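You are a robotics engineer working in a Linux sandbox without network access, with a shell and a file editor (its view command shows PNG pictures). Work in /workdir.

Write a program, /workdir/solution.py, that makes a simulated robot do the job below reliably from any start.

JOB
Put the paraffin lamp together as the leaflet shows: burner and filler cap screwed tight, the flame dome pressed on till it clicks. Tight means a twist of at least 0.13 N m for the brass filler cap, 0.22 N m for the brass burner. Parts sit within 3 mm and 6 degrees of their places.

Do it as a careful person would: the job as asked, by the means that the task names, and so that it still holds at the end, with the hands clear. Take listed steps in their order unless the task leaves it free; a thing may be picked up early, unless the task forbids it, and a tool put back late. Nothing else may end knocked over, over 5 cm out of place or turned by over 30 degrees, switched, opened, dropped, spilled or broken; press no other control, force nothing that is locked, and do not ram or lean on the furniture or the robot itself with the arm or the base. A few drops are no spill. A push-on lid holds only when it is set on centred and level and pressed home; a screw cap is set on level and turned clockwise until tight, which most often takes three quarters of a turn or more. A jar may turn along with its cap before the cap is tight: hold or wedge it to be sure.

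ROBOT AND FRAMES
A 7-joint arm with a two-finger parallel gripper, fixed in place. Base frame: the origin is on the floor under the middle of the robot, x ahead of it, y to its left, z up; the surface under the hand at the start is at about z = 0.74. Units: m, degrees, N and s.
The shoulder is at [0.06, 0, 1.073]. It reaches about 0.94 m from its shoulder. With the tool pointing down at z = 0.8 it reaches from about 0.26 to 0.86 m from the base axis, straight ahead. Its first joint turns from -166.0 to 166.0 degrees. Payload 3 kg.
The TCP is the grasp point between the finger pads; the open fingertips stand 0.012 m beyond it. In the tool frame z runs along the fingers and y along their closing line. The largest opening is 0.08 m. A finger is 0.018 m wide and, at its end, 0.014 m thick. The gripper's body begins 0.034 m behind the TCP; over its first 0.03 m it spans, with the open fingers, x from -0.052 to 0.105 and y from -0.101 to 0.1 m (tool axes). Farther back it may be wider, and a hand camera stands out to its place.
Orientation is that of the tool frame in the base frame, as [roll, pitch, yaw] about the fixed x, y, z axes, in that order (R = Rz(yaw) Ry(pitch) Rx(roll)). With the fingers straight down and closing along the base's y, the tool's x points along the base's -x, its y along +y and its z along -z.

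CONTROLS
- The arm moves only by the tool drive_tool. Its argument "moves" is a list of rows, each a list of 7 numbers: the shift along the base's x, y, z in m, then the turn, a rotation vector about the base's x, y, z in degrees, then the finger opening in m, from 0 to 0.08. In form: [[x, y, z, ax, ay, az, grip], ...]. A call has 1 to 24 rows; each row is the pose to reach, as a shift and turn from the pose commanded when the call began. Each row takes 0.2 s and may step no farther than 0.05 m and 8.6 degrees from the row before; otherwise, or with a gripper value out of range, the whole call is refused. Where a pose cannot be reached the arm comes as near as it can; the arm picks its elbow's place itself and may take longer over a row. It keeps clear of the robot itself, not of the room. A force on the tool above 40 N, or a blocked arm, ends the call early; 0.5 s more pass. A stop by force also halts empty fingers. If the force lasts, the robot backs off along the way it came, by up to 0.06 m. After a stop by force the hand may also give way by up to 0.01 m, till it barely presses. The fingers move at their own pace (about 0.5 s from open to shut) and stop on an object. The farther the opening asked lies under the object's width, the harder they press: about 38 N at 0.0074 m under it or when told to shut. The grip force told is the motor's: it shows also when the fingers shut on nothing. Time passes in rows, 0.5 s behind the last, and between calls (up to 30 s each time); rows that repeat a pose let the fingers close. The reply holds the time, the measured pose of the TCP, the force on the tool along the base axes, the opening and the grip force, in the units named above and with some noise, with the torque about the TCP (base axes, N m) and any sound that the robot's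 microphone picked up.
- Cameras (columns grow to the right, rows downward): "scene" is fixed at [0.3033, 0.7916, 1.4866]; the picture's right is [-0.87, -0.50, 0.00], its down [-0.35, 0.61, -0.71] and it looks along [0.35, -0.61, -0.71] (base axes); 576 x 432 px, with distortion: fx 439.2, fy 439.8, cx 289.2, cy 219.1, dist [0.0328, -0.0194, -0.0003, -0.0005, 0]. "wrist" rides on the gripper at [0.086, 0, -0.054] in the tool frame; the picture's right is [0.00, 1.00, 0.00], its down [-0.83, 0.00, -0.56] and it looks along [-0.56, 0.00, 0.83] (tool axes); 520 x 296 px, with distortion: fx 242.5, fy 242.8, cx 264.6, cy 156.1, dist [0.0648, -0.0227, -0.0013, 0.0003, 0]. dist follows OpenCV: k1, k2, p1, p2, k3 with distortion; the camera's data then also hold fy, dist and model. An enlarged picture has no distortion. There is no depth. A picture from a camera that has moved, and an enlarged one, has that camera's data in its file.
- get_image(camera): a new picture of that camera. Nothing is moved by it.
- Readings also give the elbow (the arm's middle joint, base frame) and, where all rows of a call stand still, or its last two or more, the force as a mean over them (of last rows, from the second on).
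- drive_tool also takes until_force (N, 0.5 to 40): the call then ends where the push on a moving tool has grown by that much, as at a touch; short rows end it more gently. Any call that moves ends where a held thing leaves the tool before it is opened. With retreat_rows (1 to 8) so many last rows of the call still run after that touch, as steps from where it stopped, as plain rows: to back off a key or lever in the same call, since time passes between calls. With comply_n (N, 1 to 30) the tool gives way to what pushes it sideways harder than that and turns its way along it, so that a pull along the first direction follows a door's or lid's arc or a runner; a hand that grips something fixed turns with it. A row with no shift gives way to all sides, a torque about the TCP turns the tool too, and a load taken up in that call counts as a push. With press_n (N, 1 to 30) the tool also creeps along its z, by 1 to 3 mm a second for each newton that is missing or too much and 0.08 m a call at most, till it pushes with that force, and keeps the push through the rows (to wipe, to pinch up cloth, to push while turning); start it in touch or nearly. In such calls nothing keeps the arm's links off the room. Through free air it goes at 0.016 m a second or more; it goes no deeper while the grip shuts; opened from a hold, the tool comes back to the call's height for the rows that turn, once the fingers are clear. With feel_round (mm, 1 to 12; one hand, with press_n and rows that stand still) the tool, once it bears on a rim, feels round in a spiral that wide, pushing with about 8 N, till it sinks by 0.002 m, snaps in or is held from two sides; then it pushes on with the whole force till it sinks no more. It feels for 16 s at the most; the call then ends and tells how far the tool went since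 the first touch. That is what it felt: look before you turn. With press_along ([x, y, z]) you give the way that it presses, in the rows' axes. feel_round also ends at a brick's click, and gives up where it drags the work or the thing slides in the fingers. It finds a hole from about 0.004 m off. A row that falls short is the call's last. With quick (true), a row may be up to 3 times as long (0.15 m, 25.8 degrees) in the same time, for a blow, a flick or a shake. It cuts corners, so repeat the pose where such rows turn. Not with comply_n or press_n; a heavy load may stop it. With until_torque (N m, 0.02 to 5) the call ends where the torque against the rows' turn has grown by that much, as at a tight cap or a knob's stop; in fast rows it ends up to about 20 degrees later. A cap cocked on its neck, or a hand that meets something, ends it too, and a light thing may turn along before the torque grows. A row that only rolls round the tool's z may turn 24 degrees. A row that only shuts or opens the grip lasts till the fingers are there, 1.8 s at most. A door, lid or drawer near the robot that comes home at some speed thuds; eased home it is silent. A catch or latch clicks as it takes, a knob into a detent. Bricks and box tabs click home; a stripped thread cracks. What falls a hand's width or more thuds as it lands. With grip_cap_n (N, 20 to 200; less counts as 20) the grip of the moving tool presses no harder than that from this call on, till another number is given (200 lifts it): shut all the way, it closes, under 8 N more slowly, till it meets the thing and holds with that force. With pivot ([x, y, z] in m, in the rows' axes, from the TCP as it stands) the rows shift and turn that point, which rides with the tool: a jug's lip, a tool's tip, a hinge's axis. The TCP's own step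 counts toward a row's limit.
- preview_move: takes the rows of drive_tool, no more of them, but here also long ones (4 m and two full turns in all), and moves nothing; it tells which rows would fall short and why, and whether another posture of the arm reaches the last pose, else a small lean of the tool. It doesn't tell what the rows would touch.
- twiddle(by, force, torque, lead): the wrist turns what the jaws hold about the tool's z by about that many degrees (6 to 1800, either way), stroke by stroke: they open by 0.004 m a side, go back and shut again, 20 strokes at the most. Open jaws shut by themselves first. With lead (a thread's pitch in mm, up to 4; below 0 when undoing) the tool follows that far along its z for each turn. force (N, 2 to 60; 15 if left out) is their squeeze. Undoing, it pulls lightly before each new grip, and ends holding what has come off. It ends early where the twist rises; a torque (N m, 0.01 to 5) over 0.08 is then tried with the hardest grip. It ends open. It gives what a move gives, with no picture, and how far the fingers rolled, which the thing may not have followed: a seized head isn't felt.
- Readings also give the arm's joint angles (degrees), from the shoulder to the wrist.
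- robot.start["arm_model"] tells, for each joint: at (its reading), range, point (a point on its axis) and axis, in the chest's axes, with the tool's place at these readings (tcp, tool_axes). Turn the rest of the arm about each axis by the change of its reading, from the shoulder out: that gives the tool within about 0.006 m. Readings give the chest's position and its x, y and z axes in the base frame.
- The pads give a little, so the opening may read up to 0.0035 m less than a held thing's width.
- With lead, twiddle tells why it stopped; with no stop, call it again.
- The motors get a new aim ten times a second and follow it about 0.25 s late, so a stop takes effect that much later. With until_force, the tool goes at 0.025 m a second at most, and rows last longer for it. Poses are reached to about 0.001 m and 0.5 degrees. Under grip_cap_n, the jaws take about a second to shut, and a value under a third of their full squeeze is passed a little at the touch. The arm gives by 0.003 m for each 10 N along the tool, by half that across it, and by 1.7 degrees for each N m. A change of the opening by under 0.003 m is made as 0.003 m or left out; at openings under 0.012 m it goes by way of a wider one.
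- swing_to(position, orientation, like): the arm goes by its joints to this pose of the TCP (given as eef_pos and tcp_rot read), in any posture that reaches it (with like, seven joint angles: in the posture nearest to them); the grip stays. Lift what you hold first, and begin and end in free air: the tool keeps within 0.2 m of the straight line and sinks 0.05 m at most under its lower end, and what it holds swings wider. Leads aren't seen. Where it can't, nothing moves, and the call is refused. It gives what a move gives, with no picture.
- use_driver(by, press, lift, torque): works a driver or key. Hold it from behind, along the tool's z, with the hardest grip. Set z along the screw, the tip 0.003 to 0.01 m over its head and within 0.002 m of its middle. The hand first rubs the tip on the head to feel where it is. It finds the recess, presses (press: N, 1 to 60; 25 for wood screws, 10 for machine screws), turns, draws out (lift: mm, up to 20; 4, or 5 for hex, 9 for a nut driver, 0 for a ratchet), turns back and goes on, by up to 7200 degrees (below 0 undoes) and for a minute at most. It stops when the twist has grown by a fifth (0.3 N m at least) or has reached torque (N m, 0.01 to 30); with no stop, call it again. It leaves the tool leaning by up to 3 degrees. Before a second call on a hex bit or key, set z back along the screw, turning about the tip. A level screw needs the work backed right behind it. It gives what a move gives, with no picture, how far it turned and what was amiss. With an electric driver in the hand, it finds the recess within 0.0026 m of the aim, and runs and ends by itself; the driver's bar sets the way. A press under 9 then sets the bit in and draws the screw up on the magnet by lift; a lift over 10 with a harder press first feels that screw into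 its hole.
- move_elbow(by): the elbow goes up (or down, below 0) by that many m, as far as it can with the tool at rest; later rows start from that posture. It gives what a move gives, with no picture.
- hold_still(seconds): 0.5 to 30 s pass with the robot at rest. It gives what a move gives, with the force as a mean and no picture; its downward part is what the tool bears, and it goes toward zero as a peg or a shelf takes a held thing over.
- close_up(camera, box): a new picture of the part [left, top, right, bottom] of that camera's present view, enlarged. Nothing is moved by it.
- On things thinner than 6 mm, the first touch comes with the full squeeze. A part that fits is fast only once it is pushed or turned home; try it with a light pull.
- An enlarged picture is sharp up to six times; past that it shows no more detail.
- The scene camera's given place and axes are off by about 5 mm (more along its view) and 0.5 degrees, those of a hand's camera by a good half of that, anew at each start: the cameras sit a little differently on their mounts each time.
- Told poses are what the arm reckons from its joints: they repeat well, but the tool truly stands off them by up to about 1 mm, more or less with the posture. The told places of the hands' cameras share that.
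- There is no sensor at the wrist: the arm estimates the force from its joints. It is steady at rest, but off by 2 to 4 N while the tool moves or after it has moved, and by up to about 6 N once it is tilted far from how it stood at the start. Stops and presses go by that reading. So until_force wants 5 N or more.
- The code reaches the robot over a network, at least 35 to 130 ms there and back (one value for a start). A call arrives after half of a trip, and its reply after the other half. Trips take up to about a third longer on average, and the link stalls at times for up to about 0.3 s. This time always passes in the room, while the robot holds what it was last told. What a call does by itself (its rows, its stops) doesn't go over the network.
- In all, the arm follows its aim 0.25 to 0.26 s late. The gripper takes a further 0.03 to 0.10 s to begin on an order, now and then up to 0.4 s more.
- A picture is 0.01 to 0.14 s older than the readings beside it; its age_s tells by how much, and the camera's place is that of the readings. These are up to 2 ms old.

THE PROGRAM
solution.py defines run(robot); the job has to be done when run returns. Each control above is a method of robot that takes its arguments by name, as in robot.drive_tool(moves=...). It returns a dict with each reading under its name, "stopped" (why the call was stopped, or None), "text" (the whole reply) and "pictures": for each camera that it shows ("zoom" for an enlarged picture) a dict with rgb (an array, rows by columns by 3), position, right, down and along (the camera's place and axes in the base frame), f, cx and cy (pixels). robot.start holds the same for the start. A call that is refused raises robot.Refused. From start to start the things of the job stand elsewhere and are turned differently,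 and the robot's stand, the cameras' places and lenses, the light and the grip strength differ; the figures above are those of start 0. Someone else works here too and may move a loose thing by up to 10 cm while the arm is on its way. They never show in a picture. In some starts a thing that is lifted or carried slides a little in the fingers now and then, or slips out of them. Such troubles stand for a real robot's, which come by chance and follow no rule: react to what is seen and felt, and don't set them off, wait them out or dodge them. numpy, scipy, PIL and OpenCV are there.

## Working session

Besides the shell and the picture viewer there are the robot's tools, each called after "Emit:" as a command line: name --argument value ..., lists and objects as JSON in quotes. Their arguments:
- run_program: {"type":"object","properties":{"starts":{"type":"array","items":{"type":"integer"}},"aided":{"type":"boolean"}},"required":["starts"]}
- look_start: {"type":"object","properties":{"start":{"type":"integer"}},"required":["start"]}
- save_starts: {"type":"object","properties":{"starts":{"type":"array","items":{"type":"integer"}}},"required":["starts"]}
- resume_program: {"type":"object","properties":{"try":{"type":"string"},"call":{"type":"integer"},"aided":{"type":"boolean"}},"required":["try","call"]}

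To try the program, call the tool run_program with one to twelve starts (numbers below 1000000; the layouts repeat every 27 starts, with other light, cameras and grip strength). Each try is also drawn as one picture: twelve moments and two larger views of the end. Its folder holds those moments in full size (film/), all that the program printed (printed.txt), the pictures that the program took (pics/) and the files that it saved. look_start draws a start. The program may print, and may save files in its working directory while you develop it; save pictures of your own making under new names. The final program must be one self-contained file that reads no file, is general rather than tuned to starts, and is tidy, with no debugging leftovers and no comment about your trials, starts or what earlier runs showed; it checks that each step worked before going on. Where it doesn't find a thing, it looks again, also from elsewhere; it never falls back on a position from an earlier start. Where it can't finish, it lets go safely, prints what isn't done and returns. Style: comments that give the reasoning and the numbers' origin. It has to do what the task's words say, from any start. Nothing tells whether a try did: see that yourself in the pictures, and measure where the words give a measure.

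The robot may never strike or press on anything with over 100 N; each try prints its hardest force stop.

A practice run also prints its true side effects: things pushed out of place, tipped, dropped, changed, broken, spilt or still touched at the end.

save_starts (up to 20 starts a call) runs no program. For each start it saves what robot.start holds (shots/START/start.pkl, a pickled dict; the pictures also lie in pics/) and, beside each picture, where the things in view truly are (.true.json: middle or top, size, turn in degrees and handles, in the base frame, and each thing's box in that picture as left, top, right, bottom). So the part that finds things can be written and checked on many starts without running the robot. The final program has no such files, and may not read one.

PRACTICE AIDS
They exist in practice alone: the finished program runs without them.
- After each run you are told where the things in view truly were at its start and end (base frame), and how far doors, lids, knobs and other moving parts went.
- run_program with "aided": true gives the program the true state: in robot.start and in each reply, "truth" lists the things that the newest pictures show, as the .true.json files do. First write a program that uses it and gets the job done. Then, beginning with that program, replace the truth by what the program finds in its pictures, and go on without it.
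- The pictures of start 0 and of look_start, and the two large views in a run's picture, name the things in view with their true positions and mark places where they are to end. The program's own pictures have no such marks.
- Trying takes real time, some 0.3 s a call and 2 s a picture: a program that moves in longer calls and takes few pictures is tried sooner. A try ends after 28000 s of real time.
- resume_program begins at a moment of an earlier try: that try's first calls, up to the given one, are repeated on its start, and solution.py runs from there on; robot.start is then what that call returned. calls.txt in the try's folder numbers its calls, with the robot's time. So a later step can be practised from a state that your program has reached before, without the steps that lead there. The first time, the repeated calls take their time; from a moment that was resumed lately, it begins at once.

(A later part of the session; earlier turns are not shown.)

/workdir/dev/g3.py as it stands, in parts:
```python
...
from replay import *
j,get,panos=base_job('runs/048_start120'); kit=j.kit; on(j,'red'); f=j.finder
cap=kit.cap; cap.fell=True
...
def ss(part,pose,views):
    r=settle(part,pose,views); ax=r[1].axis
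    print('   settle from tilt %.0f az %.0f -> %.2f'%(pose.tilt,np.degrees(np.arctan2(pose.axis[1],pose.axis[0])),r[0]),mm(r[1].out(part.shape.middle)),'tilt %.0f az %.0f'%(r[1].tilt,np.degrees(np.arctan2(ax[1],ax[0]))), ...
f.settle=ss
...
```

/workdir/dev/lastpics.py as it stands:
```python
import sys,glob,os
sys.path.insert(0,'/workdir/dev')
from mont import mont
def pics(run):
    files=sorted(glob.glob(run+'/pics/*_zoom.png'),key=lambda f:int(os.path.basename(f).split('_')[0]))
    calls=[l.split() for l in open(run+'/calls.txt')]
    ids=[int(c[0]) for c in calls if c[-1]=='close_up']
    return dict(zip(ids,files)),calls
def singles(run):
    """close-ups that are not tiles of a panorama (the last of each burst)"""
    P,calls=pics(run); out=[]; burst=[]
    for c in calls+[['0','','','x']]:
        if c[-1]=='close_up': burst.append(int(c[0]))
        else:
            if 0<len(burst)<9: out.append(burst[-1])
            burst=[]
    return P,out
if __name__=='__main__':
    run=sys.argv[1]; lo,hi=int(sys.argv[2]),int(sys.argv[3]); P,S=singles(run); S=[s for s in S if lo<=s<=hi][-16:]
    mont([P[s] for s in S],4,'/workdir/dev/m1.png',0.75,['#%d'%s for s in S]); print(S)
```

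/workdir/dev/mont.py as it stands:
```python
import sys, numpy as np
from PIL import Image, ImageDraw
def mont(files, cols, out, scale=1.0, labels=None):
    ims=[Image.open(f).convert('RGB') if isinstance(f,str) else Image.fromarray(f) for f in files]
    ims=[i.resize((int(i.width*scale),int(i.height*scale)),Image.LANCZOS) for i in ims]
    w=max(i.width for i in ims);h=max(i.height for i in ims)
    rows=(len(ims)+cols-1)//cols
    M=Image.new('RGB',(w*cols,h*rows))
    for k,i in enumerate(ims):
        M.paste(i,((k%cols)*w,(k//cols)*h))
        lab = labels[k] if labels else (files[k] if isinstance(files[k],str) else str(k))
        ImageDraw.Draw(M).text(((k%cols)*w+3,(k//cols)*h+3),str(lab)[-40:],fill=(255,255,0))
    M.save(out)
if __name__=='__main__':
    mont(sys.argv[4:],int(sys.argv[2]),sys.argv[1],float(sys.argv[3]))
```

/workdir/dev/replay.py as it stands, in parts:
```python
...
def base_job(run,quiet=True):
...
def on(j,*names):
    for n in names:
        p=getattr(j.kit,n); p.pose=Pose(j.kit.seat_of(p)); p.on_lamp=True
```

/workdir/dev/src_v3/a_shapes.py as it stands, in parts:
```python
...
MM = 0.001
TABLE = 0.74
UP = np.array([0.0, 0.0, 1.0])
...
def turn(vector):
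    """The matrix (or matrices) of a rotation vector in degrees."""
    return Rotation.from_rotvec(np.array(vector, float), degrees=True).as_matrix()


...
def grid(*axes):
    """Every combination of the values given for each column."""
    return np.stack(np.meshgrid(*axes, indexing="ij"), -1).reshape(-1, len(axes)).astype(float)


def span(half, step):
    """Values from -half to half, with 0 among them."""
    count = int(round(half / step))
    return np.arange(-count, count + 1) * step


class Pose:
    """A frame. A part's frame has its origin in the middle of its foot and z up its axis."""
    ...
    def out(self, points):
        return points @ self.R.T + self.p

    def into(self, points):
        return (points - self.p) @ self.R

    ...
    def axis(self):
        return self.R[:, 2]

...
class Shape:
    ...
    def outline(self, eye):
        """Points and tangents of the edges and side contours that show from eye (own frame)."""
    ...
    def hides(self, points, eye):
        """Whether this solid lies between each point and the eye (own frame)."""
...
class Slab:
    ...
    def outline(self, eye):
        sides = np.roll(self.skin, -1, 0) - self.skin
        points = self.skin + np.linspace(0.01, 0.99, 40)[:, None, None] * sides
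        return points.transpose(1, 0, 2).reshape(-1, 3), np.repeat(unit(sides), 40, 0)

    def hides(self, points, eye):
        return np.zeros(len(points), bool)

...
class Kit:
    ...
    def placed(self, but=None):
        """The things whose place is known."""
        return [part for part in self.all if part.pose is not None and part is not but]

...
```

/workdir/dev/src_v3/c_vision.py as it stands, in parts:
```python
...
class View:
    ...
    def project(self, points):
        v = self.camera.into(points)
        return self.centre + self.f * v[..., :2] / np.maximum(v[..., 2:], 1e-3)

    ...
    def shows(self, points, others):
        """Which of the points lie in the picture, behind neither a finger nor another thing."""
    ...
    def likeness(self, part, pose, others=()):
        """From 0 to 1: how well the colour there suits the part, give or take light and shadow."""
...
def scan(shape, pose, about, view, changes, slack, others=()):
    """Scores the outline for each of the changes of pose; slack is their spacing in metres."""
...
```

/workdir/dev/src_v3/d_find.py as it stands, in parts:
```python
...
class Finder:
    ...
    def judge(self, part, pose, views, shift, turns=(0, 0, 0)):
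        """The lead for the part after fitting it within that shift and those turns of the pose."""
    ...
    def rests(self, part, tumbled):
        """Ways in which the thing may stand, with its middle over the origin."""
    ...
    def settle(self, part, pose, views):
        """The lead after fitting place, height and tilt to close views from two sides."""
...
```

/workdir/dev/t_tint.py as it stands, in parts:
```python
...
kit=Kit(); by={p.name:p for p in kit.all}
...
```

View /workdir/dev/m2.png

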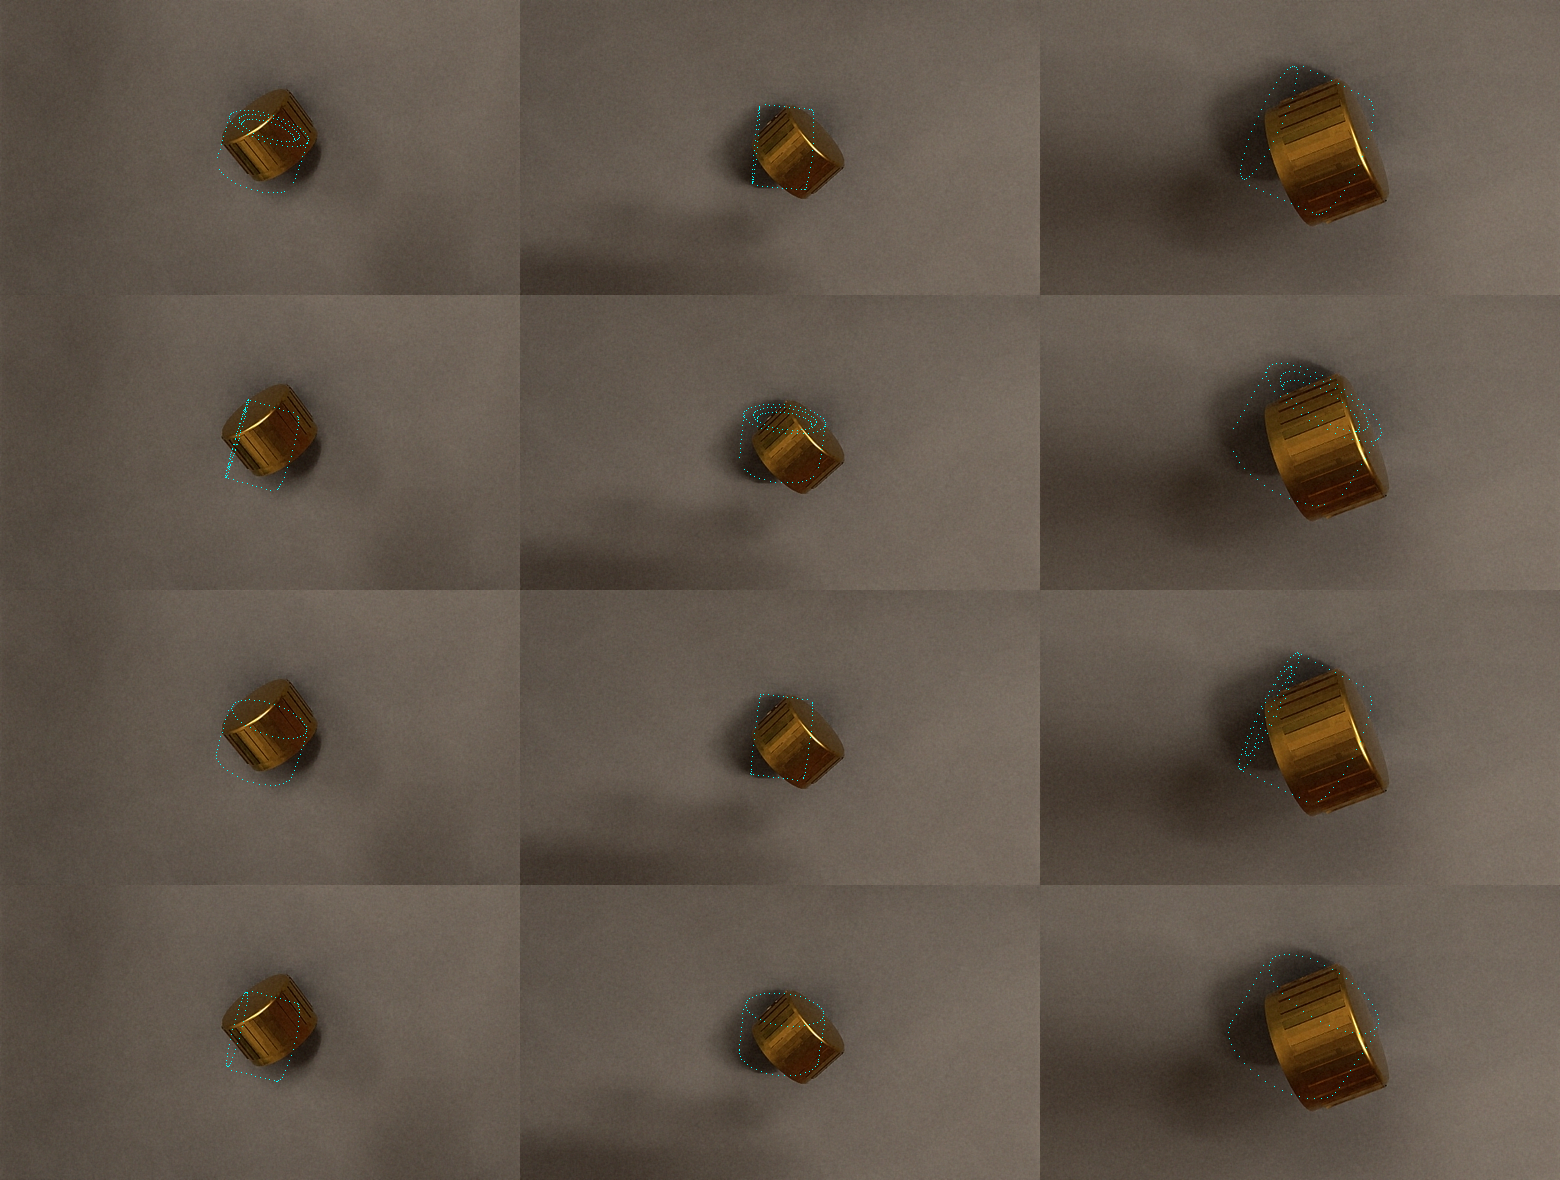

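View /workdir/dev/m1.png

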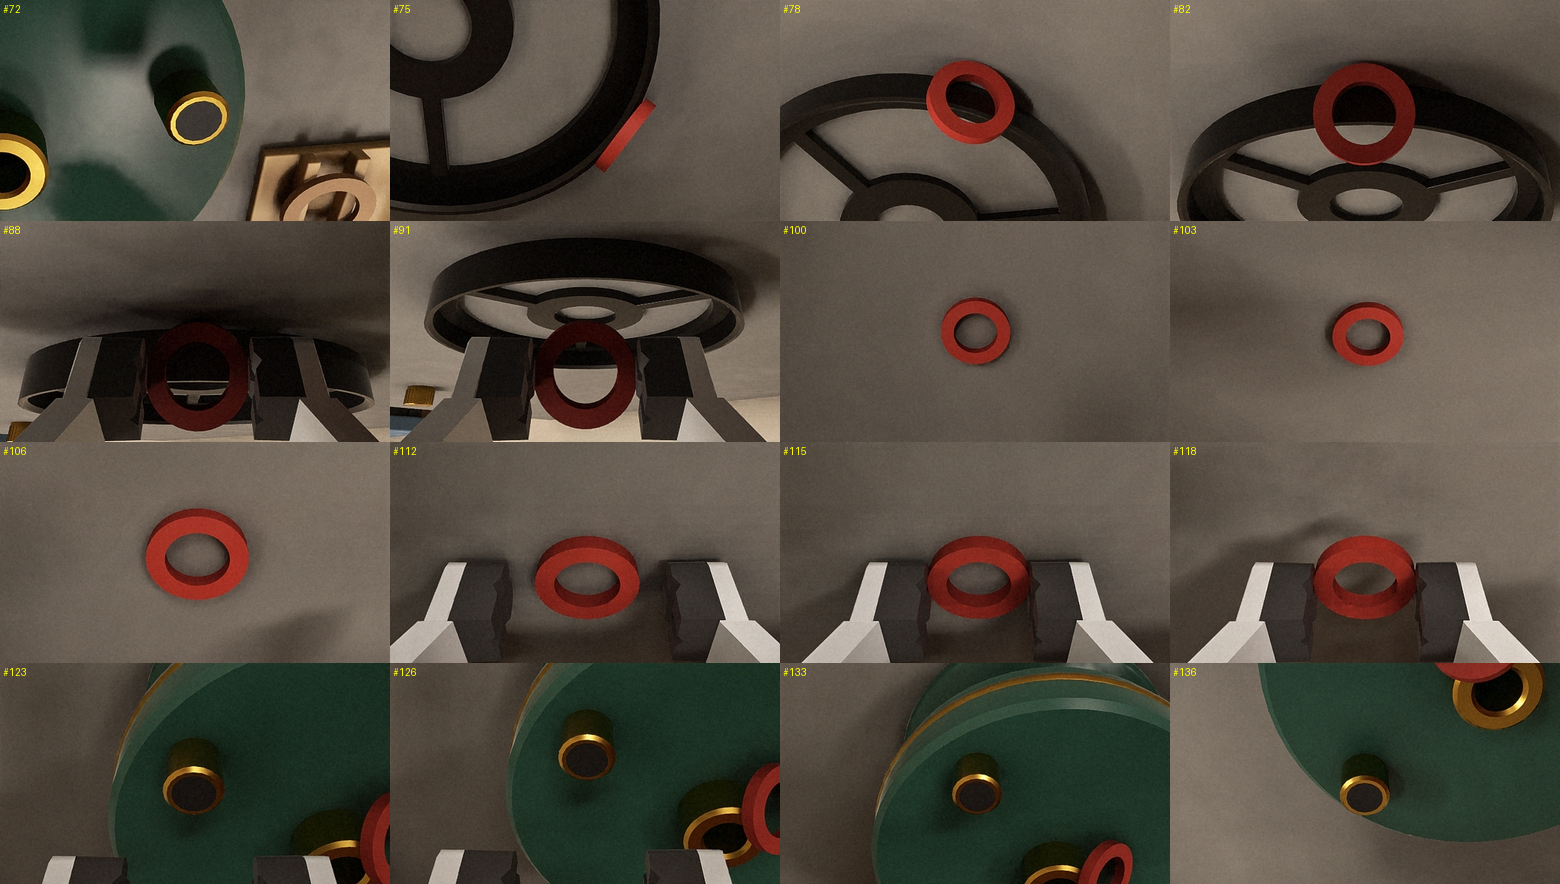

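```bash
cd /workdir; cat > dev/g4.py <<'E'
import sys; sys.path.insert(0,'/workdir/dev')
from replay import *
j,get,panos=base_job('runs/048_start120'); kit=j.kit; on(j,'red'); f=j.finder
cap=kit.cap; cap.fell=True; shape=cap.shape; print(shape.lies, shape.reach)
V=[get(583),get(586)]
m=np.array([.349,.309,TABLE])
az_=lambda p: np.degrees(np.arctan2(p.axis[1],p.axis[0]))
for az in range(0,360,30):
    R=turn(UP*az)@turn([0,88,0]); p=Pose(np.r_[m[:2],TABLE+.0125]-R@shape.middle,R)
    s,q=f.settle(cap,p,V); print(az,'%.2f'%s,mm(q.out(shape.middle)),'tilt %.0f az %.0f'%(q.tilt,az_(q)),[round(v.likeness(cap,q),2) for v in V],sum(len(v.outline(shape,q)[0]) for v in V))
for view in V:
    step=4*MM; shifts = grid(span(.03, step), span(.03, step), *[[0]] * 4); L=[]
    for rest in f.rests(cap,True):
        pose=Pose(m+rest.p,rest.R); sc=scan(shape,pose,Pose(pose.p),view,shifts,step); q=Pose(pose.p+shifts[sc.argmax(),:3],rest.R)
        s,q2=f.judge(cap,q,[view],step,(15,15,0))
        L.append((round(sc.max(),3),round(view.likeness(cap,q),2),round(q.tilt),round(az_(q)),'-> %.2f'%s,round(q2.tilt),round(az_(q2))))
    for l in sorted(L,reverse=True): print(l)
    print()
E
python dev/g4.py 2>&1 | tail -70; sed -n 1,234p src/b_arm.py
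```

```text
[np.float64(90.0)] 0.01484082207965583
0 0.34 [351.9 317.  737.2] tilt 90 az 2 [np.float64(0.98), np.float64(0.03)] 207
30 0.10 [337.1 306.8 770.2] tilt 83 az 39 [np.float64(0.33), np.float64(0.04)] 268
60 0.18 [341.7 309.4 752.5] tilt 90 az 52 [np.float64(0.34), np.float64(0.34)] 288
90 0.20 [342.8 304.6 742.1] tilt 85 az 91 [np.float64(0.99), np.float64(0.02)] 206
120 0.39 [342.3 315.8 740.5] tilt 95 az 131 [np.float64(0.11), np.float64(0.98)] 207
150 0.43 [354.3 319.7 729.2] tilt 101 az 144 [np.float64(0.85), np.float64(0.02)] 207
180 0.31 [352.3 319.4 727.8] tilt 93 az 178 [np.float64(0.92), np.float64(0.03)] 210
210 0.48 [344.6 310.4 742.6] tilt 87 az -132 [np.float64(0.82), np.float64(0.41)] 170
240 0.43 [341.4 309.  752.4] tilt 90 az -127 [np.float64(0.62), np.float64(0.36)] 170
270 0.31 [343.2 316.1 741. ] tilt 72 az -98 [np.float64(0.98), np.float64(0.98)] 170
300 0.45 [341.3 311.9 747.4] tilt 87 az -60 [np.float64(1.0), np.float64(0.98)] 148
330 0.44 [351.8 320.2 730.2] tilt 89 az -31 [np.float64(0.97), np.float64(0.03)] 227
(np.float64(0.511), np.float64(0.92), 30, 180, '-> 0.41', 35, -142)
(np.float64(0.439), np.float64(0.98), 0, 0, '-> 0.56', 11, 101)
(np.float64(0.435), np.float64(0.51), 90, -120, '-> 0.60', 90, -127)
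(np.float64(0.409), np.float64(0.98), 30, -60, '-> 0.43', 22, -132)
(np.float64(0.406), np.float64(0.94), 30, 120, '-> 0.52', 18, 123)
(np.float64(0.402), np.float64(0.5), 30, -120, '-> 0.36', 18, -164)
(np.float64(0.39), np.float64(0.51), 90, 60, '-> 0.21', 91, 52)
(np.float64(0.371), np.float64(0.95), 180, 0, '-> 0.39', 161, 10)
(np.float64(0.365), np.float64(0.98), 30, 60, '-> 0.54', 21, 117)
(np.float64(0.342), np.float64(0.98), 30, 0, '-> 0.38', 10, 10)
(np.float64(0.331), np.float64(0.08), 90, 150, '-> 0.05', 100, 142)
(np.float64(0.323), np.float64(0.06), 90, -60, '-> 0.34', 77, -39)
(np.float64(0.32), np.float64(0.53), 90, -30, '-> 0.23', 86, -46)
(np.float64(0.293), np.float64(0.8), 90, 120, '-> 0.37', 86, 131)
(np.float64(0.282), np.float64(0.96), 90, -150, '-> 0.37', 101, -134)
(np.float64(0.241), np.float64(0.94), 90, 180, '-> 0.36', 92, -175)
(np.float64(0.224), np.float64(0.27), 90, 30, '-> 0.22', 91, 52)
(np.float64(0.2), np.float64(0.77), 90, 0, '-> 0.44', 109, 11)
(np.float64(0.196), np.float64(0.02), 90, 90, '-> 0.01', 79, 95)
(np.float64(0.164), np.float64(0.88), 90, -90, '-> 0.32', 93, -95)

(np.float64(0.493), np.float64(0.96), 30, -120, '-> 0.06', 25, -84)
(np.float64(0.43), np.float64(0.48), 30, -60, '-> 0.35', 32, -73)
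(np.float64(0.391), np.float64(1.0), 0, 0, '-> 0.50', 18, -111)
(np.float64(0.385), np.float64(0.32), 90, -120, '-> 0.22', 90, -127)
(np.float64(0.382), np.float64(0.02), 90, 150, '-> 0.37', 73, 137)
(np.float64(0.379), np.float64(0.99), 30, 120, '-> 0.38', 26, 141)
(np.float64(0.372), np.float64(0.99), 30, 180, '-> 0.52', 23, 177)
(np.float64(0.359), np.float64(0.99), 30, 0, '-> 0.48', 18, -56)
(np.float64(0.351), np.float64(0.98), 180, 0, '-> 0.44', 157, -52)
(np.float64(0.351), np.float64(0.25), 90, 60, '-> 0.12', 90, 52)
(np.float64(0.31), np.float64(0.02), 90, -30, '-> 0.02', 111, -46)
(np.float64(0.296), np.float64(0.03), 90, 120, '-> 0.02', 88, 113)
(np.float64(0.292), np.float64(0.98), 30, 60, '-> 0.44', 36, 23)
(np.float64(0.287), np.float64(0.03), 90, -60, '-> 0.01', 90, -67)
(np.float64(0.239), np.float64(0.98), 90, 180, '-> 0.37', 91, -179)
(np.float64(0.237), np.float64(0.25), 90, 30, '-> 0.12', 90, 52)
(np.float64(0.232), np.float64(0.73), 90, -90, '-> 0.36', 76, -96)
(np.float64(0.22), np.float64(0.02), 90, 0, '-> 0.36', 96, 3)
(np.float64(0.211), np.float64(0.29), 90, -150, '-> 0.29', 89, -127)
(np.float64(0.168), np.float64(0.14), 90, 90, '-> 0.07', 111, 89)


# ---------------------------------------------------------------------------------------------
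# The arm
#
# A stance is the tool's pose as [x, y, z, yaw, lean about x, lean about y]. The lean is taken in
# the yawed frame, so a held part stays upright while the yaw changes, and the yaw is not wrapped,
# so it tells how far the wrist is wound up.

DOWN = np.diag([-1.0, 1.0, -1.0])  # the tool's axes with the fingers down and no yaw
TIP = 0.012                        # the fingertips stand this far beyond the TCP
PAD = 0.009                        # half the side of the square pads
PAD_MIDDLE = np.array([0, 0, TIP - PAD])
OPEN = 0.08


def attitude(stance):
    stance = np.asarray(stance)
    lean = np.concatenate([stance[..., 4:6], 0 * stance[..., :1]], -1)
    return turn(stance[..., 3:4] * UP) @ turn(lean) @ DOWN


def raised(stance, by):
    return stance + np.array([0, 0, by, 0, 0, 0])


def hand_boxes(opening):
    """The hand as boxes (low corner, high corner) in the tool frame; the first four are fingers.

    The sizes are from the robot's data and from side pictures of the hand.
    """
    y = opening / 2 / MM
    fingers = [[(-9, y, -6), (9, y + 14, 12)], [(-10.5, y + 8, -34), (10.5, y + 26, -6)]]
    fingers += [[(a[0], -b[1], a[2]), (b[0], -a[1], b[2])] for a, b in fingers]
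    rest = [[(-19, -102, -60), (19, 102, -34)], [(-30, -104, -125), (30, 104, -60)],  # body
            [(-53, -14, -80), (-26, 14, -38)],                                       # side box
            [(20, -10, -92), (75, 10, -64)], [(72, -22, -80), (108, 22, -42)]]       # camera
    return np.array(fingers + rest) * MM


def box_skin(boxes, spacing=9 * MM):
    """Points on the faces of the boxes."""
    points = []
    for low, high in boxes:
        inside = grid(*[np.linspace(a, b, int((b - a) / spacing) + 2) for a, b in zip(low, high)])
        points.append(inside[(np.isclose(inside, low) | np.isclose(inside, high)).any(1)])
    return np.vstack(points)


class Linkage:
    """The arm's joints, to tell beforehand what it reaches and where its links will be."""

    def __init__(self, start):
        model, chest = start["arm_model"], np.array(start["chest position"])
        self.at = np.array(model["at"])
        self.range = np.array(model["range"])
        self.points = np.array(model["point"]) + chest
        self.axes = unit(np.array(model["axis"]))
        self.tool = Pose(np.array(model["tcp"]) + chest,
                         Rotation.from_matrix(np.array(model["tool_axes"]).T).as_matrix())
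        self.shoulder = self.points[0]

    def polar(self, p):
        """Bearing and level distance of points from the shoulder."""
        x, y = p[..., 0] - self.shoulder[0], p[..., 1] - self.shoulder[1]
        return np.degrees(np.arctan2(y, x)), np.hypot(x, y)

    def place(self, bearing, radius, z):
        angle = np.radians(bearing)
        return np.stack(np.broadcast_arrays(self.shoulder[0] + radius * np.cos(angle),
                                            self.shoulder[1] + radius * np.sin(angle), z), -1)

    def spare(self, angles):
        """How far the joint that is nearest to its end can still turn."""
        return np.minimum(angles - self.range[:, 0], self.range[:, 1] - angles).min(1)

    def forward(self, angles):
        R, shift = np.tile(np.eye(3), (len(angles), 1, 1)), np.zeros((len(angles), 3))
        points, axes = [], []
        for point, axis, change in zip(self.points, self.axes, (angles - self.at).T):
            points.append(R @ point + shift)
            axes.append(R @ axis)
            R = R @ turn(change[:, None] * axis)
            shift = points[-1] - R @ point
        return np.stack(points, 1), np.stack(axes, 1), R @ self.tool.p + shift, R @ self.tool.R

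    def solve(self, stances):
        """Joint angles with the elbow up, the joints' places, and whether each stance is met."""
        goal = attitude(stances)
        bearing = self.polar(stances)[0]
        angles = np.tile([0.0, 25, 0, 105, 0, 50, 0], (len(stances), 1))
        angles[:, 0], angles[:, 6] = bearing, bearing - stances[:, 3]
        ease = np.array([1, 1, 0.2, 1, 1, 1, 1])  # the third joint swings the elbow aside
        for _ in range(30):
            points, axes, p, R = self.forward(angles)
            # A turn is weighed as the shift that it makes at 0.3 m.
            twist = Rotation.from_matrix(goal @ R.transpose(0, 2, 1)).as_rotvec()
            miss = np.c_[stances[:, :3] - p, 0.3 * twist]
            J = np.concatenate([np.cross(axes, p[:, None] - points), 0.3 * axes], 2) * ease[:, None]
            step = J @ np.linalg.solve(J.transpose(0, 2, 1) @ J + 1e-4 * np.eye(6), miss[..., None])
            step = np.degrees(step[..., 0]) * ease
            angles += step / np.maximum(1, np.abs(step).max(1, keepdims=True) / 20)
            angles[:, 3] = np.maximum(angles[:, 3], 33)  # the arm is straight at 27 degrees
        # Where the sixth joint nears 0, the hand is in line with the forearm and the wrist flips.
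        unflipped = (angles[:, 5] > 15) & (np.abs(angles[:, 4]) < 95)
        met = np.linalg.norm(miss, axis=1) < 0.5 * MM
        return angles, points, met & unflipped & (self.spare(angles) > 8)


class Arm:
    """Moves the tool and keeps the newest readings.

    Rows count from the commanded pose, `aim`. The measured pose only hunts around it by about
    0.4 mm, so the aim is kept by adding up the moves and is merely trimmed by the readings.
    """

    def __init__(self, robot):
        self.robot = robot
        self.linkage = Linkage(robot.start)
        self.grip = OPEN
        self.held = None     # the part in the fingers
        self.in_hand = None  # its pose in the tool frame
        self.heard = []
        self.take_over(robot.start)

    def note(self, reply):
        self.reply = reply
        self.opening, self.joints = reply["opening"], np.array(reply["joint angles"])
        R = Rotation.from_euler("xyz", reply["tcp_rot"], degrees=True).as_matrix()
        self.tool = Pose(reply["eef_pos"], R)
        lean = swing((R @ DOWN)[2], UP)
        level = R @ DOWN @ turn(-lean)
        yaw = np.degrees(np.arctan2(level[1, 0], level[0, 0]))
        wound = self.linkage.polar(self.tool.p)[0] - self.joints[6]
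        yaw += 360 * round((wound - yaw) / 360)
        self.stance = np.r_[self.tool.p, yaw, lean[:2]]
        self.heard += [line for line in reply["text"].splitlines() if line.startswith("heard")]
        if self.held:
            self.held.pose = self.tool * self.in_hand
        return reply

    def take_over(self, reply):
        """Starts the aim anew after a move that the robot steered by itself."""
        self.note(reply)
        self.aim, self.trims = self.stance, 1
        return reply

    def trim(self):
        """Averages the readings into the aim. Only in free air: a touch bends the arm."""
        miss = self.stance - self.aim
        miss[3] = (miss[3] + 180) % 360 - 180
        far = np.linalg.norm(miss[:3]) > 2 * MM or np.abs(miss[3:]).max() > 1.5
        self.trims = 1 if far else min(self.trims + 1, 10)
        self.aim = self.stance - miss * (1 - 1 / self.trims)

    def send(self, stances, **options):
        """One call of drive_tool through the given stances."""
        stances, start = np.array(stances), self.aim
        turns = Rotation.from_matrix(attitude(stances) @ attitude(start).T).as_rotvec(degrees=True)
        rows = np.c_[stances[:, :3] - start[:3], turns, np.full(len(stances), self.grip)]
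        reply = self.robot.drive_tool(moves=rows.tolist(), **options)
        if self.held and "left the tool" in str(reply["stopped"]):
            self.take_over(reply)
            part, self.held = self.held, None
            part.drop()
            raise Trouble(f"the {part.name} slipped out of the fingers")
        if "out of reach" in reply["text"] and not reply["stopped"]:
            reply["stopped"] = "out of reach"
        if reply["stopped"]:
            return self.take_over(reply)
        self.aim = stances[-1]
        return self.note(reply)

    def press(self, force, stances):
        """Goes through the stances while pushing down with that force."""
        if not self.send(stances, press_n=force, press_along=[0, 0, -1])["stopped"]:
            # The robot has crept down by itself, and the arm is bent by 0.3 mm for each newton.
            self.aim = np.r_[self.aim[:2], self.stance[2] - 0.3 * MM * force, self.aim[3:]]

    def feel_round(self, force):
        """Lets the robot search for the hole under the held part, in a spiral of 3 mm."""
        self.take_over(self.send([self.aim] * 4, press_n=force, press_along=[0, 0, -1],
                                 feel_round=3))

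    def rolls(self, yaw, step=20):
        """Stances that only roll the upright tool to that yaw."""
        count = int(abs(yaw - self.aim[3]) / step) + 1
        return np.linspace(self.aim, np.r_[self.aim[:3], yaw, self.aim[4:]], count + 1)[1:]

    def follow(self, path, pace=0.04, **options):
        """Eases along the path, with pace as the longest row; tells if it got there."""
        path = np.vstack([self.aim, path])
        steps = np.diff(path, axis=0)
        rows = np.maximum(np.linalg.norm(steps[:, :3], axis=1) / pace,
                          (abs(steps[:, 3]) + np.linalg.norm(steps[:, 4:], axis=1)) / 7.5)
        marks = np.r_[0, np.cumsum(rows + 1e-9)]
        count = int(marks[-1]) + 3
        speed = np.minimum(np.minimum(np.arange(count), np.arange(count)[::-1]) + 1, 3)
        reached = np.cumsum(speed) / speed.sum() * marks[-1]
        stances = np.stack([np.interp(reached, marks, column) for column in path.T], 1)
        for piece in np.array_split(stances, -(-count // 21)):  # under half a turn to a call
            if self.send(piece, **options)["stopped"]:
                return False
        return True

    def go(self, stance, pace=0.04, **options):
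        return self.follow([stance], pace, **options)

    def feel(self, stance, pace=1.2 * MM, force=6):
        """Goes on slowly and stops at a touch. The force estimate is off by up to 4 N."""
        return self.go(stance, pace, until_force=force)

    def fingers(self, opening):
        self.grip = float(np.clip(opening, 0, OPEN))
        self.send([self.aim] * 2)

    def unwind(self):
        """If joints have flipped over, swings them back high above the table."""
        if np.abs(self.linkage.solve(self.stance[None])[0][0] - self.joints).max() < 120:
            return
        climb = np.linspace(0, max(0, TABLE + 0.36 - self.stance[2]), 20)
        self.robot.drive_tool(moves=[[0, 0, z, 0, 0, 0, self.grip] for z in climb.tolist()])
        bearing = self.linkage.polar(self.stance)[0]
        high = np.r_[self.linkage.place(bearing, 0.5, TABLE + 0.4), bearing, 0, 0]
        dbg('UNWIND', self.joints)
        self.take_over(self.robot.swing_to(
            position=high[:3].tolist(), orientation=[180, 0, float(bearing) + 180],
            like=self.linkage.solve(high[None])[0][0].tolist()))

    def lift_elbow(self):
        """The elbow wanders aside as the tool turns; the plans count on it being up."""
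        planned = self.linkage.solve(self.stance[None])[1][0, 3]
        if np.linalg.norm(planned - self.reply["elbow"]) > 0.08:
            self.take_over(self.robot.move_elbow(by=0.3))
```

```bash
cd /workdir; cat > dev/g5.py <<'E'
import sys; sys.path.insert(0,'/workdir/dev')
from replay import *
def col(v,part,pose,others=()):
    faces=part.shape.faces; faces=pose.out(faces[~part.shape.hides(faces,pose.into(v.camera.p))])
    u,w=np.rint(v.project(faces[v.shows(faces,others)])).astype(int).T
    if len(u)<5: return None
    r,g,b=np.log((v.rgb[w,u]+4.0)/v.grey).T
    return np.median([r-g,b-g,(r+g+b)/3],1)
if __name__=='__main__':
  np.set_printoptions(precision=2)
  j,get,panos=base_job('runs/048_start120'); kit=j.kit; on(j,'red'); f=j.finder; cap=kit.cap; shape=cap.shape
  V=[get(583),get(586)]
  R=turn(UP*233)@turn([0,90,0]); p=Pose(np.r_[.3414,.309,TABLE+.0125]-R@shape.middle,R)
  print([col(v,cap,p) for v in V+[get(589)]], V[0].grey)
  for n in (120,113,112,114,123):
    j,get,panos=base_job('runs/048_start%d'%n); V=[get(p) for p in panos[:3]]
    for p in j.kit.order:
        print(n,p.name,p.tint,[c for c in [col(v,p,p.pose,j.kit.placed(p)) for v in V] if c is not None])
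E
python dev/g5.py 2>&1 | grep -v "^find\|^filler \[\|^calib\|^suspects" | sed 's/array//g'; cat dev/t_tint.py | head -40; cat dev/t_study.py dev/t_fall.py | head -80
```

```text
[([ 0.23, -0.59, -0.99]), ([ 0.2 , -0.5 , -0.88]), ([ 0.12, -0.28, -0.63])] [146. 130. 113.]
120 red washer [ 1.  -0.1 -0.4] [([-0.  ,  0.02, -0.43]), ([ 0.41, -0.02, -0.37]), ([ 1.04, -0.14, -0.82])]
120 filler cap [ 0.3 -0.9 -0.6] [([ 0.28, -0.95, -0.48]), ([ 0.28, -0.95, -0.44])]
120 wick tube [ 0.1  -0.25 -0.3 ] [([ 0.14, -0.31, -0.82]), ([ 0.06, -0.15, -0.46]), ([ 0.05, -0.1 , -0.59])]
120 cork washer [ 0.28 -0.4  -0.1 ] [([ 0.25, -0.37, -0.07]), ([ 0.25, -0.34, -0.04]), ([ 0.26, -0.38, -0.1 ])]
120 burner [ 0.38 -1.   -0.8 ] [([ 0.35, -0.98, -1.57]), ([ 0.34, -1.06, -1.03])]
120 shade ring [ 0.08 -0.09 -1.45] [([ 0.1 , -0.08, -1.88]), ([ 0.07, -0.08, -1.7 ]), ([ 0.08, -0.09, -1.6 ])]
120 chimney holder [ 0.38 -1.   -0.8 ] [([ 0.57, -0.9 , -1.62]), ([ 0.47, -0.97, -1.43])]
120 flame dome [0 0 0] [([ 0.04, -0.03, -0.26]), ([ 0.03, -0.01, -0.34]), ([ 0.  ,  0.  , -0.15])]
120 glass chimney [-0.05  0.    0.15] [([-0.04,  0.02, -0.18]), ([-0.04,  0.02, -0.25])]
120 shade [-0.05  0.    0.45] [([-0.05,  0.04,  0.46]), ([-0.03,  0.01,  0.3 ])]
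113 red washer [ 1.  -0.1 -0.4] [([ 1.  , -0.12, -0.62]), ([ 0.96, -0.1 , -0.5 ]), ([ 0.99, -0.12, -0.56])]
113 filler cap [ 0.3 -0.9 -0.6] [([ 0.21, -0.79, -0.26]), ([ 0.22, -0.84, -0.16])]
113 wick tube [ 0.1  -0.25 -0.3 ] [([ 0.07, -0.1 , -0.28]), ([ 0.08, -0.12, -0.41])]
113 cork washer [ 0.28 -0.4  -0.1 ] [([ 0.3 , -0.42, -0.1 ]), ([ 0.28, -0.39, -0.56]), ([ 0.29, -0.42, -0.48])]
113 burner [ 0.38 -1.   -0.8 ] [([ 0.32, -1.06, -0.8 ]), ([ 0.32, -1.01, -0.78]), ([ 0.32, -1.02, -0.77])]
113 shade ring [ 0.08 -0.09 -1.45] [([ 0.09, -0.1 , -1.54]), ([ 0.11, -0.11, -1.61])]
113 chimney holder [ 0.38 -1.   -0.8 ] [([ 0.41, -0.94, -1.27]), ([ 0.38, -0.93, -1.14])]
113 flame dome [0 0 0] [([ 0.07, -0.02, -0.48]), ([ 0.05, -0.01, -0.47])]
113 glass chimney [-0.05  0.    0.15] [([-0.03,  0.02, -0.13]), ([-0.03,  0.02, -0.13]), ([-0.04,  0.02, -0.12])]
113 shade [-0.05  0.    0.45] [([-0.03,  0.02,  0.49]), ([-0.02,  0.01,  0.46])]
112 red washer [ 1.  -0.1 -0.4] [([ 1.1 , -0.16, -0.8 ]), ([ 0.96, -0.12, -0.62]), ([ 0.99, -0.11, -0.67])]
112 filler cap [ 0.3 -0.9 -0.6] [([ 0.29, -0.84, -0.71]), ([ 0.32, -1.  , -0.72])]
112 wick tube [ 0.1  -0.25 -0.3 ] [([ 0.12, -0.19, -0.79]), ([ 0.14, -0.23, -0.44]), ([ 0.11, -0.23, -0.69])]
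112 cork washer [ 0.28 -0.4  -0.1 ] [([ 0.22, -0.36, -0.14]), ([ 0.23, -0.35, -0.16]), ([ 0.26, -0.37, -0.14])]
112 burner [ 0.38 -1.   -0.8 ] [([ 0.45, -1.11, -1.34]), ([ 0.34, -1.1 , -1.2 ])]
112 shade ring [ 0.08 -0.09 -1.45] [([ 0.14, -0.13, -1.99]), ([ 0.11, -0.11, -1.69]), ([ 0.08, -0.08, -1.8 ])]
112 chimney holder [ 0.38 -1.   -0.8 ] [([ 0.37, -0.91, -1.27]), ([ 0.35, -1.08, -1.07]), ([ 0.34, -0.97, -1.09])]
112 flame dome [0 0 0] [([ 0.04, -0.02, -0.36]), ([ 0.03, -0.01, -0.25]), ([ 0.02, -0.03, -0.16])]
112 glass chimney [-0.05  0.    0.15] [([-0.02,  0.  , -0.41]), ([-0.02,  0.02, -0.25])]
112 shade [-0.05  0.    0.45] [([-0.01,  0.  ,  0.19]), ([ 0.07, -0.11, -0.21])]
114 red washer [ 1.  -0.1 -0.4] [([ 0.79, -0.08, -0.11]), ([ 0.77, -0.07, -0.09]), ([ 1.  , -0.14, -0.66])]
114 filler cap [ 0.3 -0.9 -0.6] [([ 0.25, -0.91, -0.14]), ([ 0.27, -0.98, -0.21]), ([ 0.28, -1.  , -0.28])]
114 wick tube [ 0.1  -0.25 -0.3 ] [([ 0.25, -0.86, -0.47]), ([ 0.02, -0.09,  0.05]), ([ 0.08, -0.19, -0.11])]
114 cork washer [ 0.28 -0.4  -0.1 ] [([ 0.19, -0.38,  0.22]), ([ 0.18, -0.37,  0.32]), ([ 0.19, -0.37,  0.21])]
114 burner [ 0.38 -1.   -0.8 ] [([ 0.4 , -1.07, -0.85]), ([ 0.6 , -1.15, -1.28])]
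114 shade ring [ 0.08 -0.09 -1.45] [([ 0.07, -0.08, -1.02]), ([ 0.09, -0.1 , -1.43])]
114 chimney holder [ 0.38 -1.   -0.8 ] [([ 0.37, -1.03, -0.89]), ([ 0.38, -0.94, -0.95])]
114 flame dome [0 0 0] [([-0.02, -0.  ,  0.22]), ([-0.02, -0.01,  0.37]), ([-0.02, -0.02,  0.26])]
114 glass chimney [-0.05  0.    0.15] [([-0.05,  0.01,  0.22]), ([-0.04,  0.01,  0.09])]
114 shade [-0.05  0.    0.45] [([-0.03, -0.01,  0.49]), ([-0.06,  0.03,  0.65])]
123 red washer [ 1.  -0.1 -0.4] [([ 0.99, -0.12, -0.69]), ([ 0.93, -0.09, -0.54]), ([ 0.88, -0.08, -0.53])]
123 filler cap [ 0.3 -0.9 -0.6] [([ 0.3 , -0.99, -0.81]), ([ 0.3 , -0.92, -0.68]), ([ 0.3 , -0.99, -0.59])]
123 wick tube [ 0.1  -0.25 -0.3 ] [([ 0.08, -0.16, -0.8 ]), ([ 0.06, -0.09, -0.83])]
123 cork washer [ 0.28 -0.4  -0.1 ] [([ 0.22, -0.34, -0.15]), ([ 0.2 , -0.29, -0.06])]
123 burner [ 0.38 -1.   -0.8 ] [([ 0.54, -1.01, -1.7 ]), ([ 0.41, -1.13, -1.53])]
123 shade ring [ 0.08 -0.09 -1.45] [([ 0.09, -0.11, -1.62]), ([ 0.09, -0.11, -1.6 ])]
123 chimney holder [ 0.38 -1.   -0.8 ] [([ 0.5 , -0.99, -1.49]), ([ 0.41, -1.05, -1.39]), ([ 0.35, -0.92, -1.31])]
123 flame dome [0 0 0] [([ 0.06, -0.03, -0.49]), ([ 0.04, -0.04, -0.26])]
123 glass chimney [-0.05  0.    0.15] [([-0.01, -0.  , -0.52]), ([-0.03,  0.02, -0.28]), ([-0.04,  0.02, -0.33])]
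123 shade [-0.05  0.    0.45] [([-0.  , -0.02,  0.08]), ([ 0.06, -0.11, -0.29])]
import sys; sys.path.insert(0,'/workdir/dev')
from ev import *
import collections
R=collections.defaultdict(list)
def tint(v,part,pose,others):
    faces = part.shape.faces
    faces = pose.out(faces[~part.shape.hides(faces, pose.into(v.camera.p))])
    u, w = np.rint(v.project(faces[v.shows(faces, others)])).astype(int).T
    if len(u)<5: return None
    red, green, blue = np.log((v.rgb[w, u] + 4.0) / v.grey).T
    return np.median([red - green, blue - green, (red + green + blue) / 3], 1)
for run in sys.argv[1:]:
    try: start,E=events(run); run_pics(run)
    except Exception: continue
    n=0
    for e in E:
        if e['kind']!='study': continue
        j=job_at(start,e); part=j.by[e['args'][0]]; k=j.kit.all.index(part)
        if e['after'][k] is None or np.allclose(e['after'][k][0],e['parts'][k][0][0]): continue
        pose=Pose(*e['after'][k]); get=views(run,start,e)
        for i in e['args'][1][1]:
            t=tint(get(i),part,pose,j.kit.placed(but=part))
            if t is not None: R[part.name,'seat' if j.kit.sits(part,pose) else 'tilted' if pose.tilt>10 else 'table'].append(t)
np.set_printoptions(precision=2)
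pickle.dump(dict(R),open('/tmp/tints.pkl','wb'))
kit=Kit(); by={p.name:p for p in kit.all}
for k in sorted(R):
    a=np.array(R[k]); like=1/(1+(((a-by[k[0]].tint)/[0.3,0.35,1.0])**4).sum(1))
    print('%-16s %-7s n=%3d'%(*k,len(a)),'set',by[k[0]].tint,'med',np.median(a,0),'lo',np.percentile(a,2,axis=0),'hi',np.percentile(a,98,axis=0),'like p5 %.2f'%np.percentile(like,5))
"""close study of the toppled parts of the collecting runs"""
import sys,time; sys.path.insert(0,'/workdir/dev')
from ev import *
G['dbg']=lambda *a:None
TN={'filler cap':'brass filler cap','burner':'brass burner','flame dome':'steel flame dome'}
OK={'15':['filler cap','wick tube','burner','chimney holder','flame dome','glass chimney'],'17':['filler cap','wick tube','burner'],'19':['filler cap','wick tube']}
for n,names in OK.items():
    run='runs/032_start'+n; start,E=events(run); e=[x for x in E if x['kind']=='data'][0]; get=views(run,start,e)
    for name in names:
        if sys.argv[1:] and not any(a in name for a in sys.argv[1:]): continue
        for pair in e['data']['close'][name]:
            j=job_at(start,e); p=j.by[name]; T=e['truth'][TN.get(name,name)]
            for q in j.kit.all:
                if q.fell and q is not p: q.pose=None
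            p.pose=Pose(np.r_[np.array(T['centre'][:2])+[.004,-.003],TABLE])
            out=[]; settle=j.finder.settle
            def s2(part,pose,V):
                r=settle(part,pose,V); out.append('%.2f/%d/%d'%(r[0],r[1].tilt,sum(len(v.outline(part.shape,r[1])[0]) for v in V))); return r
            j.finder.settle=s2
            t=time.time(); ok=j.finder.study(p,[get(k) for k in pair])
            print(n,name,ok,mm(p.middle-T['centre']),'tilt %.0f true %d'%(p.pose.tilt,T['tilt']),' '.join(out),'%.0fs'%(time.time()-t),flush=True)
"""survey-level search for the toppled parts of the collecting runs"""
import sys,time; sys.path.insert(0,'/workdir/dev')
from ev import *
from sv import NAMES
for run in sys.argv[1:]:
    start,E=events(run); e=[x for x in E if x['kind']=='data'][0]; get=views(run,start,e)
    e0=[x for x in E if x['kind']=='study'][0]; j0=job_at(start,e0)
    usual=j0.finder.clutter([get(k) for k in e['data']['before']])
    j=job_at(start,e); kit=j.kit; j.finder.usual=usual; V=[get(k) for k in e['data']['survey'][:3]]
    fell=[p for p in kit.all if p.fell]
    for p in fell: p.pose=None
    new=j.finder.clutter(V)-1.5*usual
    im=np.zeros((220,220)); t=j.finder.table; im[(110-t[:,0]*100).round().astype(int),(110-t[:,1]*100).round().astype(int)]=new
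    cv2.imwrite('/tmp/new_%s.png'%run[-2:],cv2.resize(np.clip(im[:120]*1500+30,0,255).astype(np.uint8),None,fx=3,fy=3,interpolation=0))
    for p in fell:
        t0=time.time(); ok=j.finder.find(p,V,0.2,True); T=e['truth'][{'filler cap':'brass filler cap','burner':'brass burner','flame dome':'steel flame dome'}.get(p.name,p.name)]
        print('   ',run[-2:],p.name,ok,ok and mm(p.middle),'true',T['centre'],T['tilt'],'%.1fs'%(time.time()-t0),flush=True)
    im=V[1].rgb.copy()
    for p in fell:
        if p.pose:
            for u in V[1].project(V[1].outline(p.shape,p.pose)[0]): cv2.circle(im,(int(u[0]),int(u[1])),0,(0,255,255),-1)
    cv2.imwrite('/tmp/pan_%s.png'%run[-2:],im[...,::-1])
    pickle.dump([(p.pose and (p.pose.p,p.pose.R)) for p in kit.all],open(run+'/found.pkl','wb'))
```

```bash
cd /workdir; grep -h "gripped" -B3 runs/04[0-7]*/printed.txt runs/03[5-9]*/printed.txt 2>/dev/null | grep -A3 "grasp red" | grep gripped | head -5; python - <<'E'
import glob,re,collections
R=collections.defaultdict(list)
for f in glob.glob('/workdir/runs/0[34]*/printed.txt'):
    name=None
    for l in open(f):
        m=re.search(r'grasp ([a-z ]+) \[',l)
        if m: name=m[1]
        m=re.search(r'gripped (\S+) (\S+)',l)
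        if m and name:
            try: R[name].append((float(m[2]),float(m[1])))
            except: pass
for k,v in R.items(): print(k,len(v),sorted(v)[:6],sorted(v)[-1])
import sys; sys.path.insert(0,'/workdir/dev')
from lastpics import *
print(singles('runs/048_start113')[1])
from replay import *
j,get,panos=base_job('runs/048_start113'); print([p[0] for p in panos])
E
python dev/lastpics.py runs/048_start113 195 400
```

```text
#155/28 gripped 26.200000000000003 0.8 [ 0.2 -0.2  0.4  0.2  0.1 -0.1]
#159/39 gripped 26.200000000000003 1.0 [ 0.2 -0.2  0.6  0.1 -0.1  0. ]
#235/69 gripped 26.700000000000003 2.6 [-0.  -0.2 -0.2 -0.1  0.3  0.2]
#128/15 gripped 26.1 0.3 [ 0.1 -0.1  0.2 -0.1 -0.2 -0.1]
#132/15 gripped 26.0 0.5 [-0.  -0.  -0.4 -0.3  0.2 -0.1]
red washer 43 [(0.2, 26.1), (0.3, 26.1), (0.3, 26.1), (0.3, 26.1), (0.3, 26.200000000000003), (0.3, 26.200000000000003)] (2.6, 26.700000000000003)
filler cap 46 [(15.7, 24.299999999999997), (16.0, 24.299999999999997), (16.1, 24.0), (16.2, 24.5), (16.5, 24.0), (16.6, 24.5)] (36.5, 24.1)
wick tube 44 [(16.1, 11.0), (16.5, 12.0), (16.6, 11.2), (16.7, 11.2), (16.9, 11.9), (17.0, 11.9)] (37.0, 11.9)
cork washer 32 [(17.0, 39.800000000000004), (17.0, 40.300000000000004), (17.1, 40.9), (17.2, 40.300000000000004), (17.2, 40.599999999999994), (17.3, 40.0)] (21.3, 40.9)
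burner 42 [(16.7, 27.5), (16.8, 27.599999999999998), (16.8, 27.599999999999998), (16.9, 26.9), (17.1, 27.5), (17.2, 26.9)] (36.4, 27.3)
shade ring 49 [(0.3, 3.1), (24.1, 2.8), (25.5, 1.2), (27.8, 1.0), (27.9, 2.0), (27.9, 2.5)] (44.0, 0.7)
chimney holder 48 [(16.3, 54.9), (16.8, 54.9), (16.8, 55.300000000000004), (16.9, 54.9), (17.0, 55.300000000000004), (17.1, 55.300000000000004)] (36.7, 55.4)
flame dome 39 [(16.5, 30.700000000000003), (16.5, 31.099999999999998), (16.5, 31.099999999999998), (16.9, 31.099999999999998), (16.9, 31.099999999999998), (17.0, 31.099999999999998)] (36.5, 31.0)
glass chimney 28 [(16.5, 37.699999999999996), (16.7, 38.1), (17.0, 37.5), (17.0, 38.5), (17.2, 38.1), (17.2, 38.1)] (20.5, 38.4)
shade 22 [(16.6, 56.7), (16.9, 56.5), (17.3, 56.7), (18.1, 55.9), (18.3, 56.099999999999994), (18.5, 56.9)] (36.5, 56.800000000000004)
[39, 45, 51, 56, 61, 66, 71, 74, 78, 81, 87, 90, 93, 97, 100, 107, 110, 113, 116, 119, 124, 127, 130, 135, 138, 141, 148, 151, 155, 190, 194, 198, 202, 205, 210, 213, 216, 221, 224, 227, 234, 237, 240, 243, 282, 286, 291, 330, 333, 335, 338, 341, 346, 386, 390, 395, 436, 439, 442, 448, 451, 454, 458, 461, 463, 470, 473, 477, 480, 483, 488, 491, 494, 499, 502, 505, 512, 516, 520, 547, 562, 565, 568, 571, 574, 579, 581, 584, 588, 591, 599, 601, 604, 608, 610, 614, 617, 620, 625, 627, 634, 637, 640, 643, 646, 651, 654, 657, 662, 665, 672, 675, 685, 688, 691, 694, 697, 702, 705, 708, 713, 715, 717, 720, 727, 730, 734, 737, 740, 745, 748, 751, 756, 759, 764, 772, 775]
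[3, 13, 25, 248, 259, 270, 297, 309, 319, 352, 363, 374, 400, 411, 424]
[234, 237, 240, 243, 282, 286, 291, 330, 333, 335, 338, 341, 346, 386, 390, 395]
```

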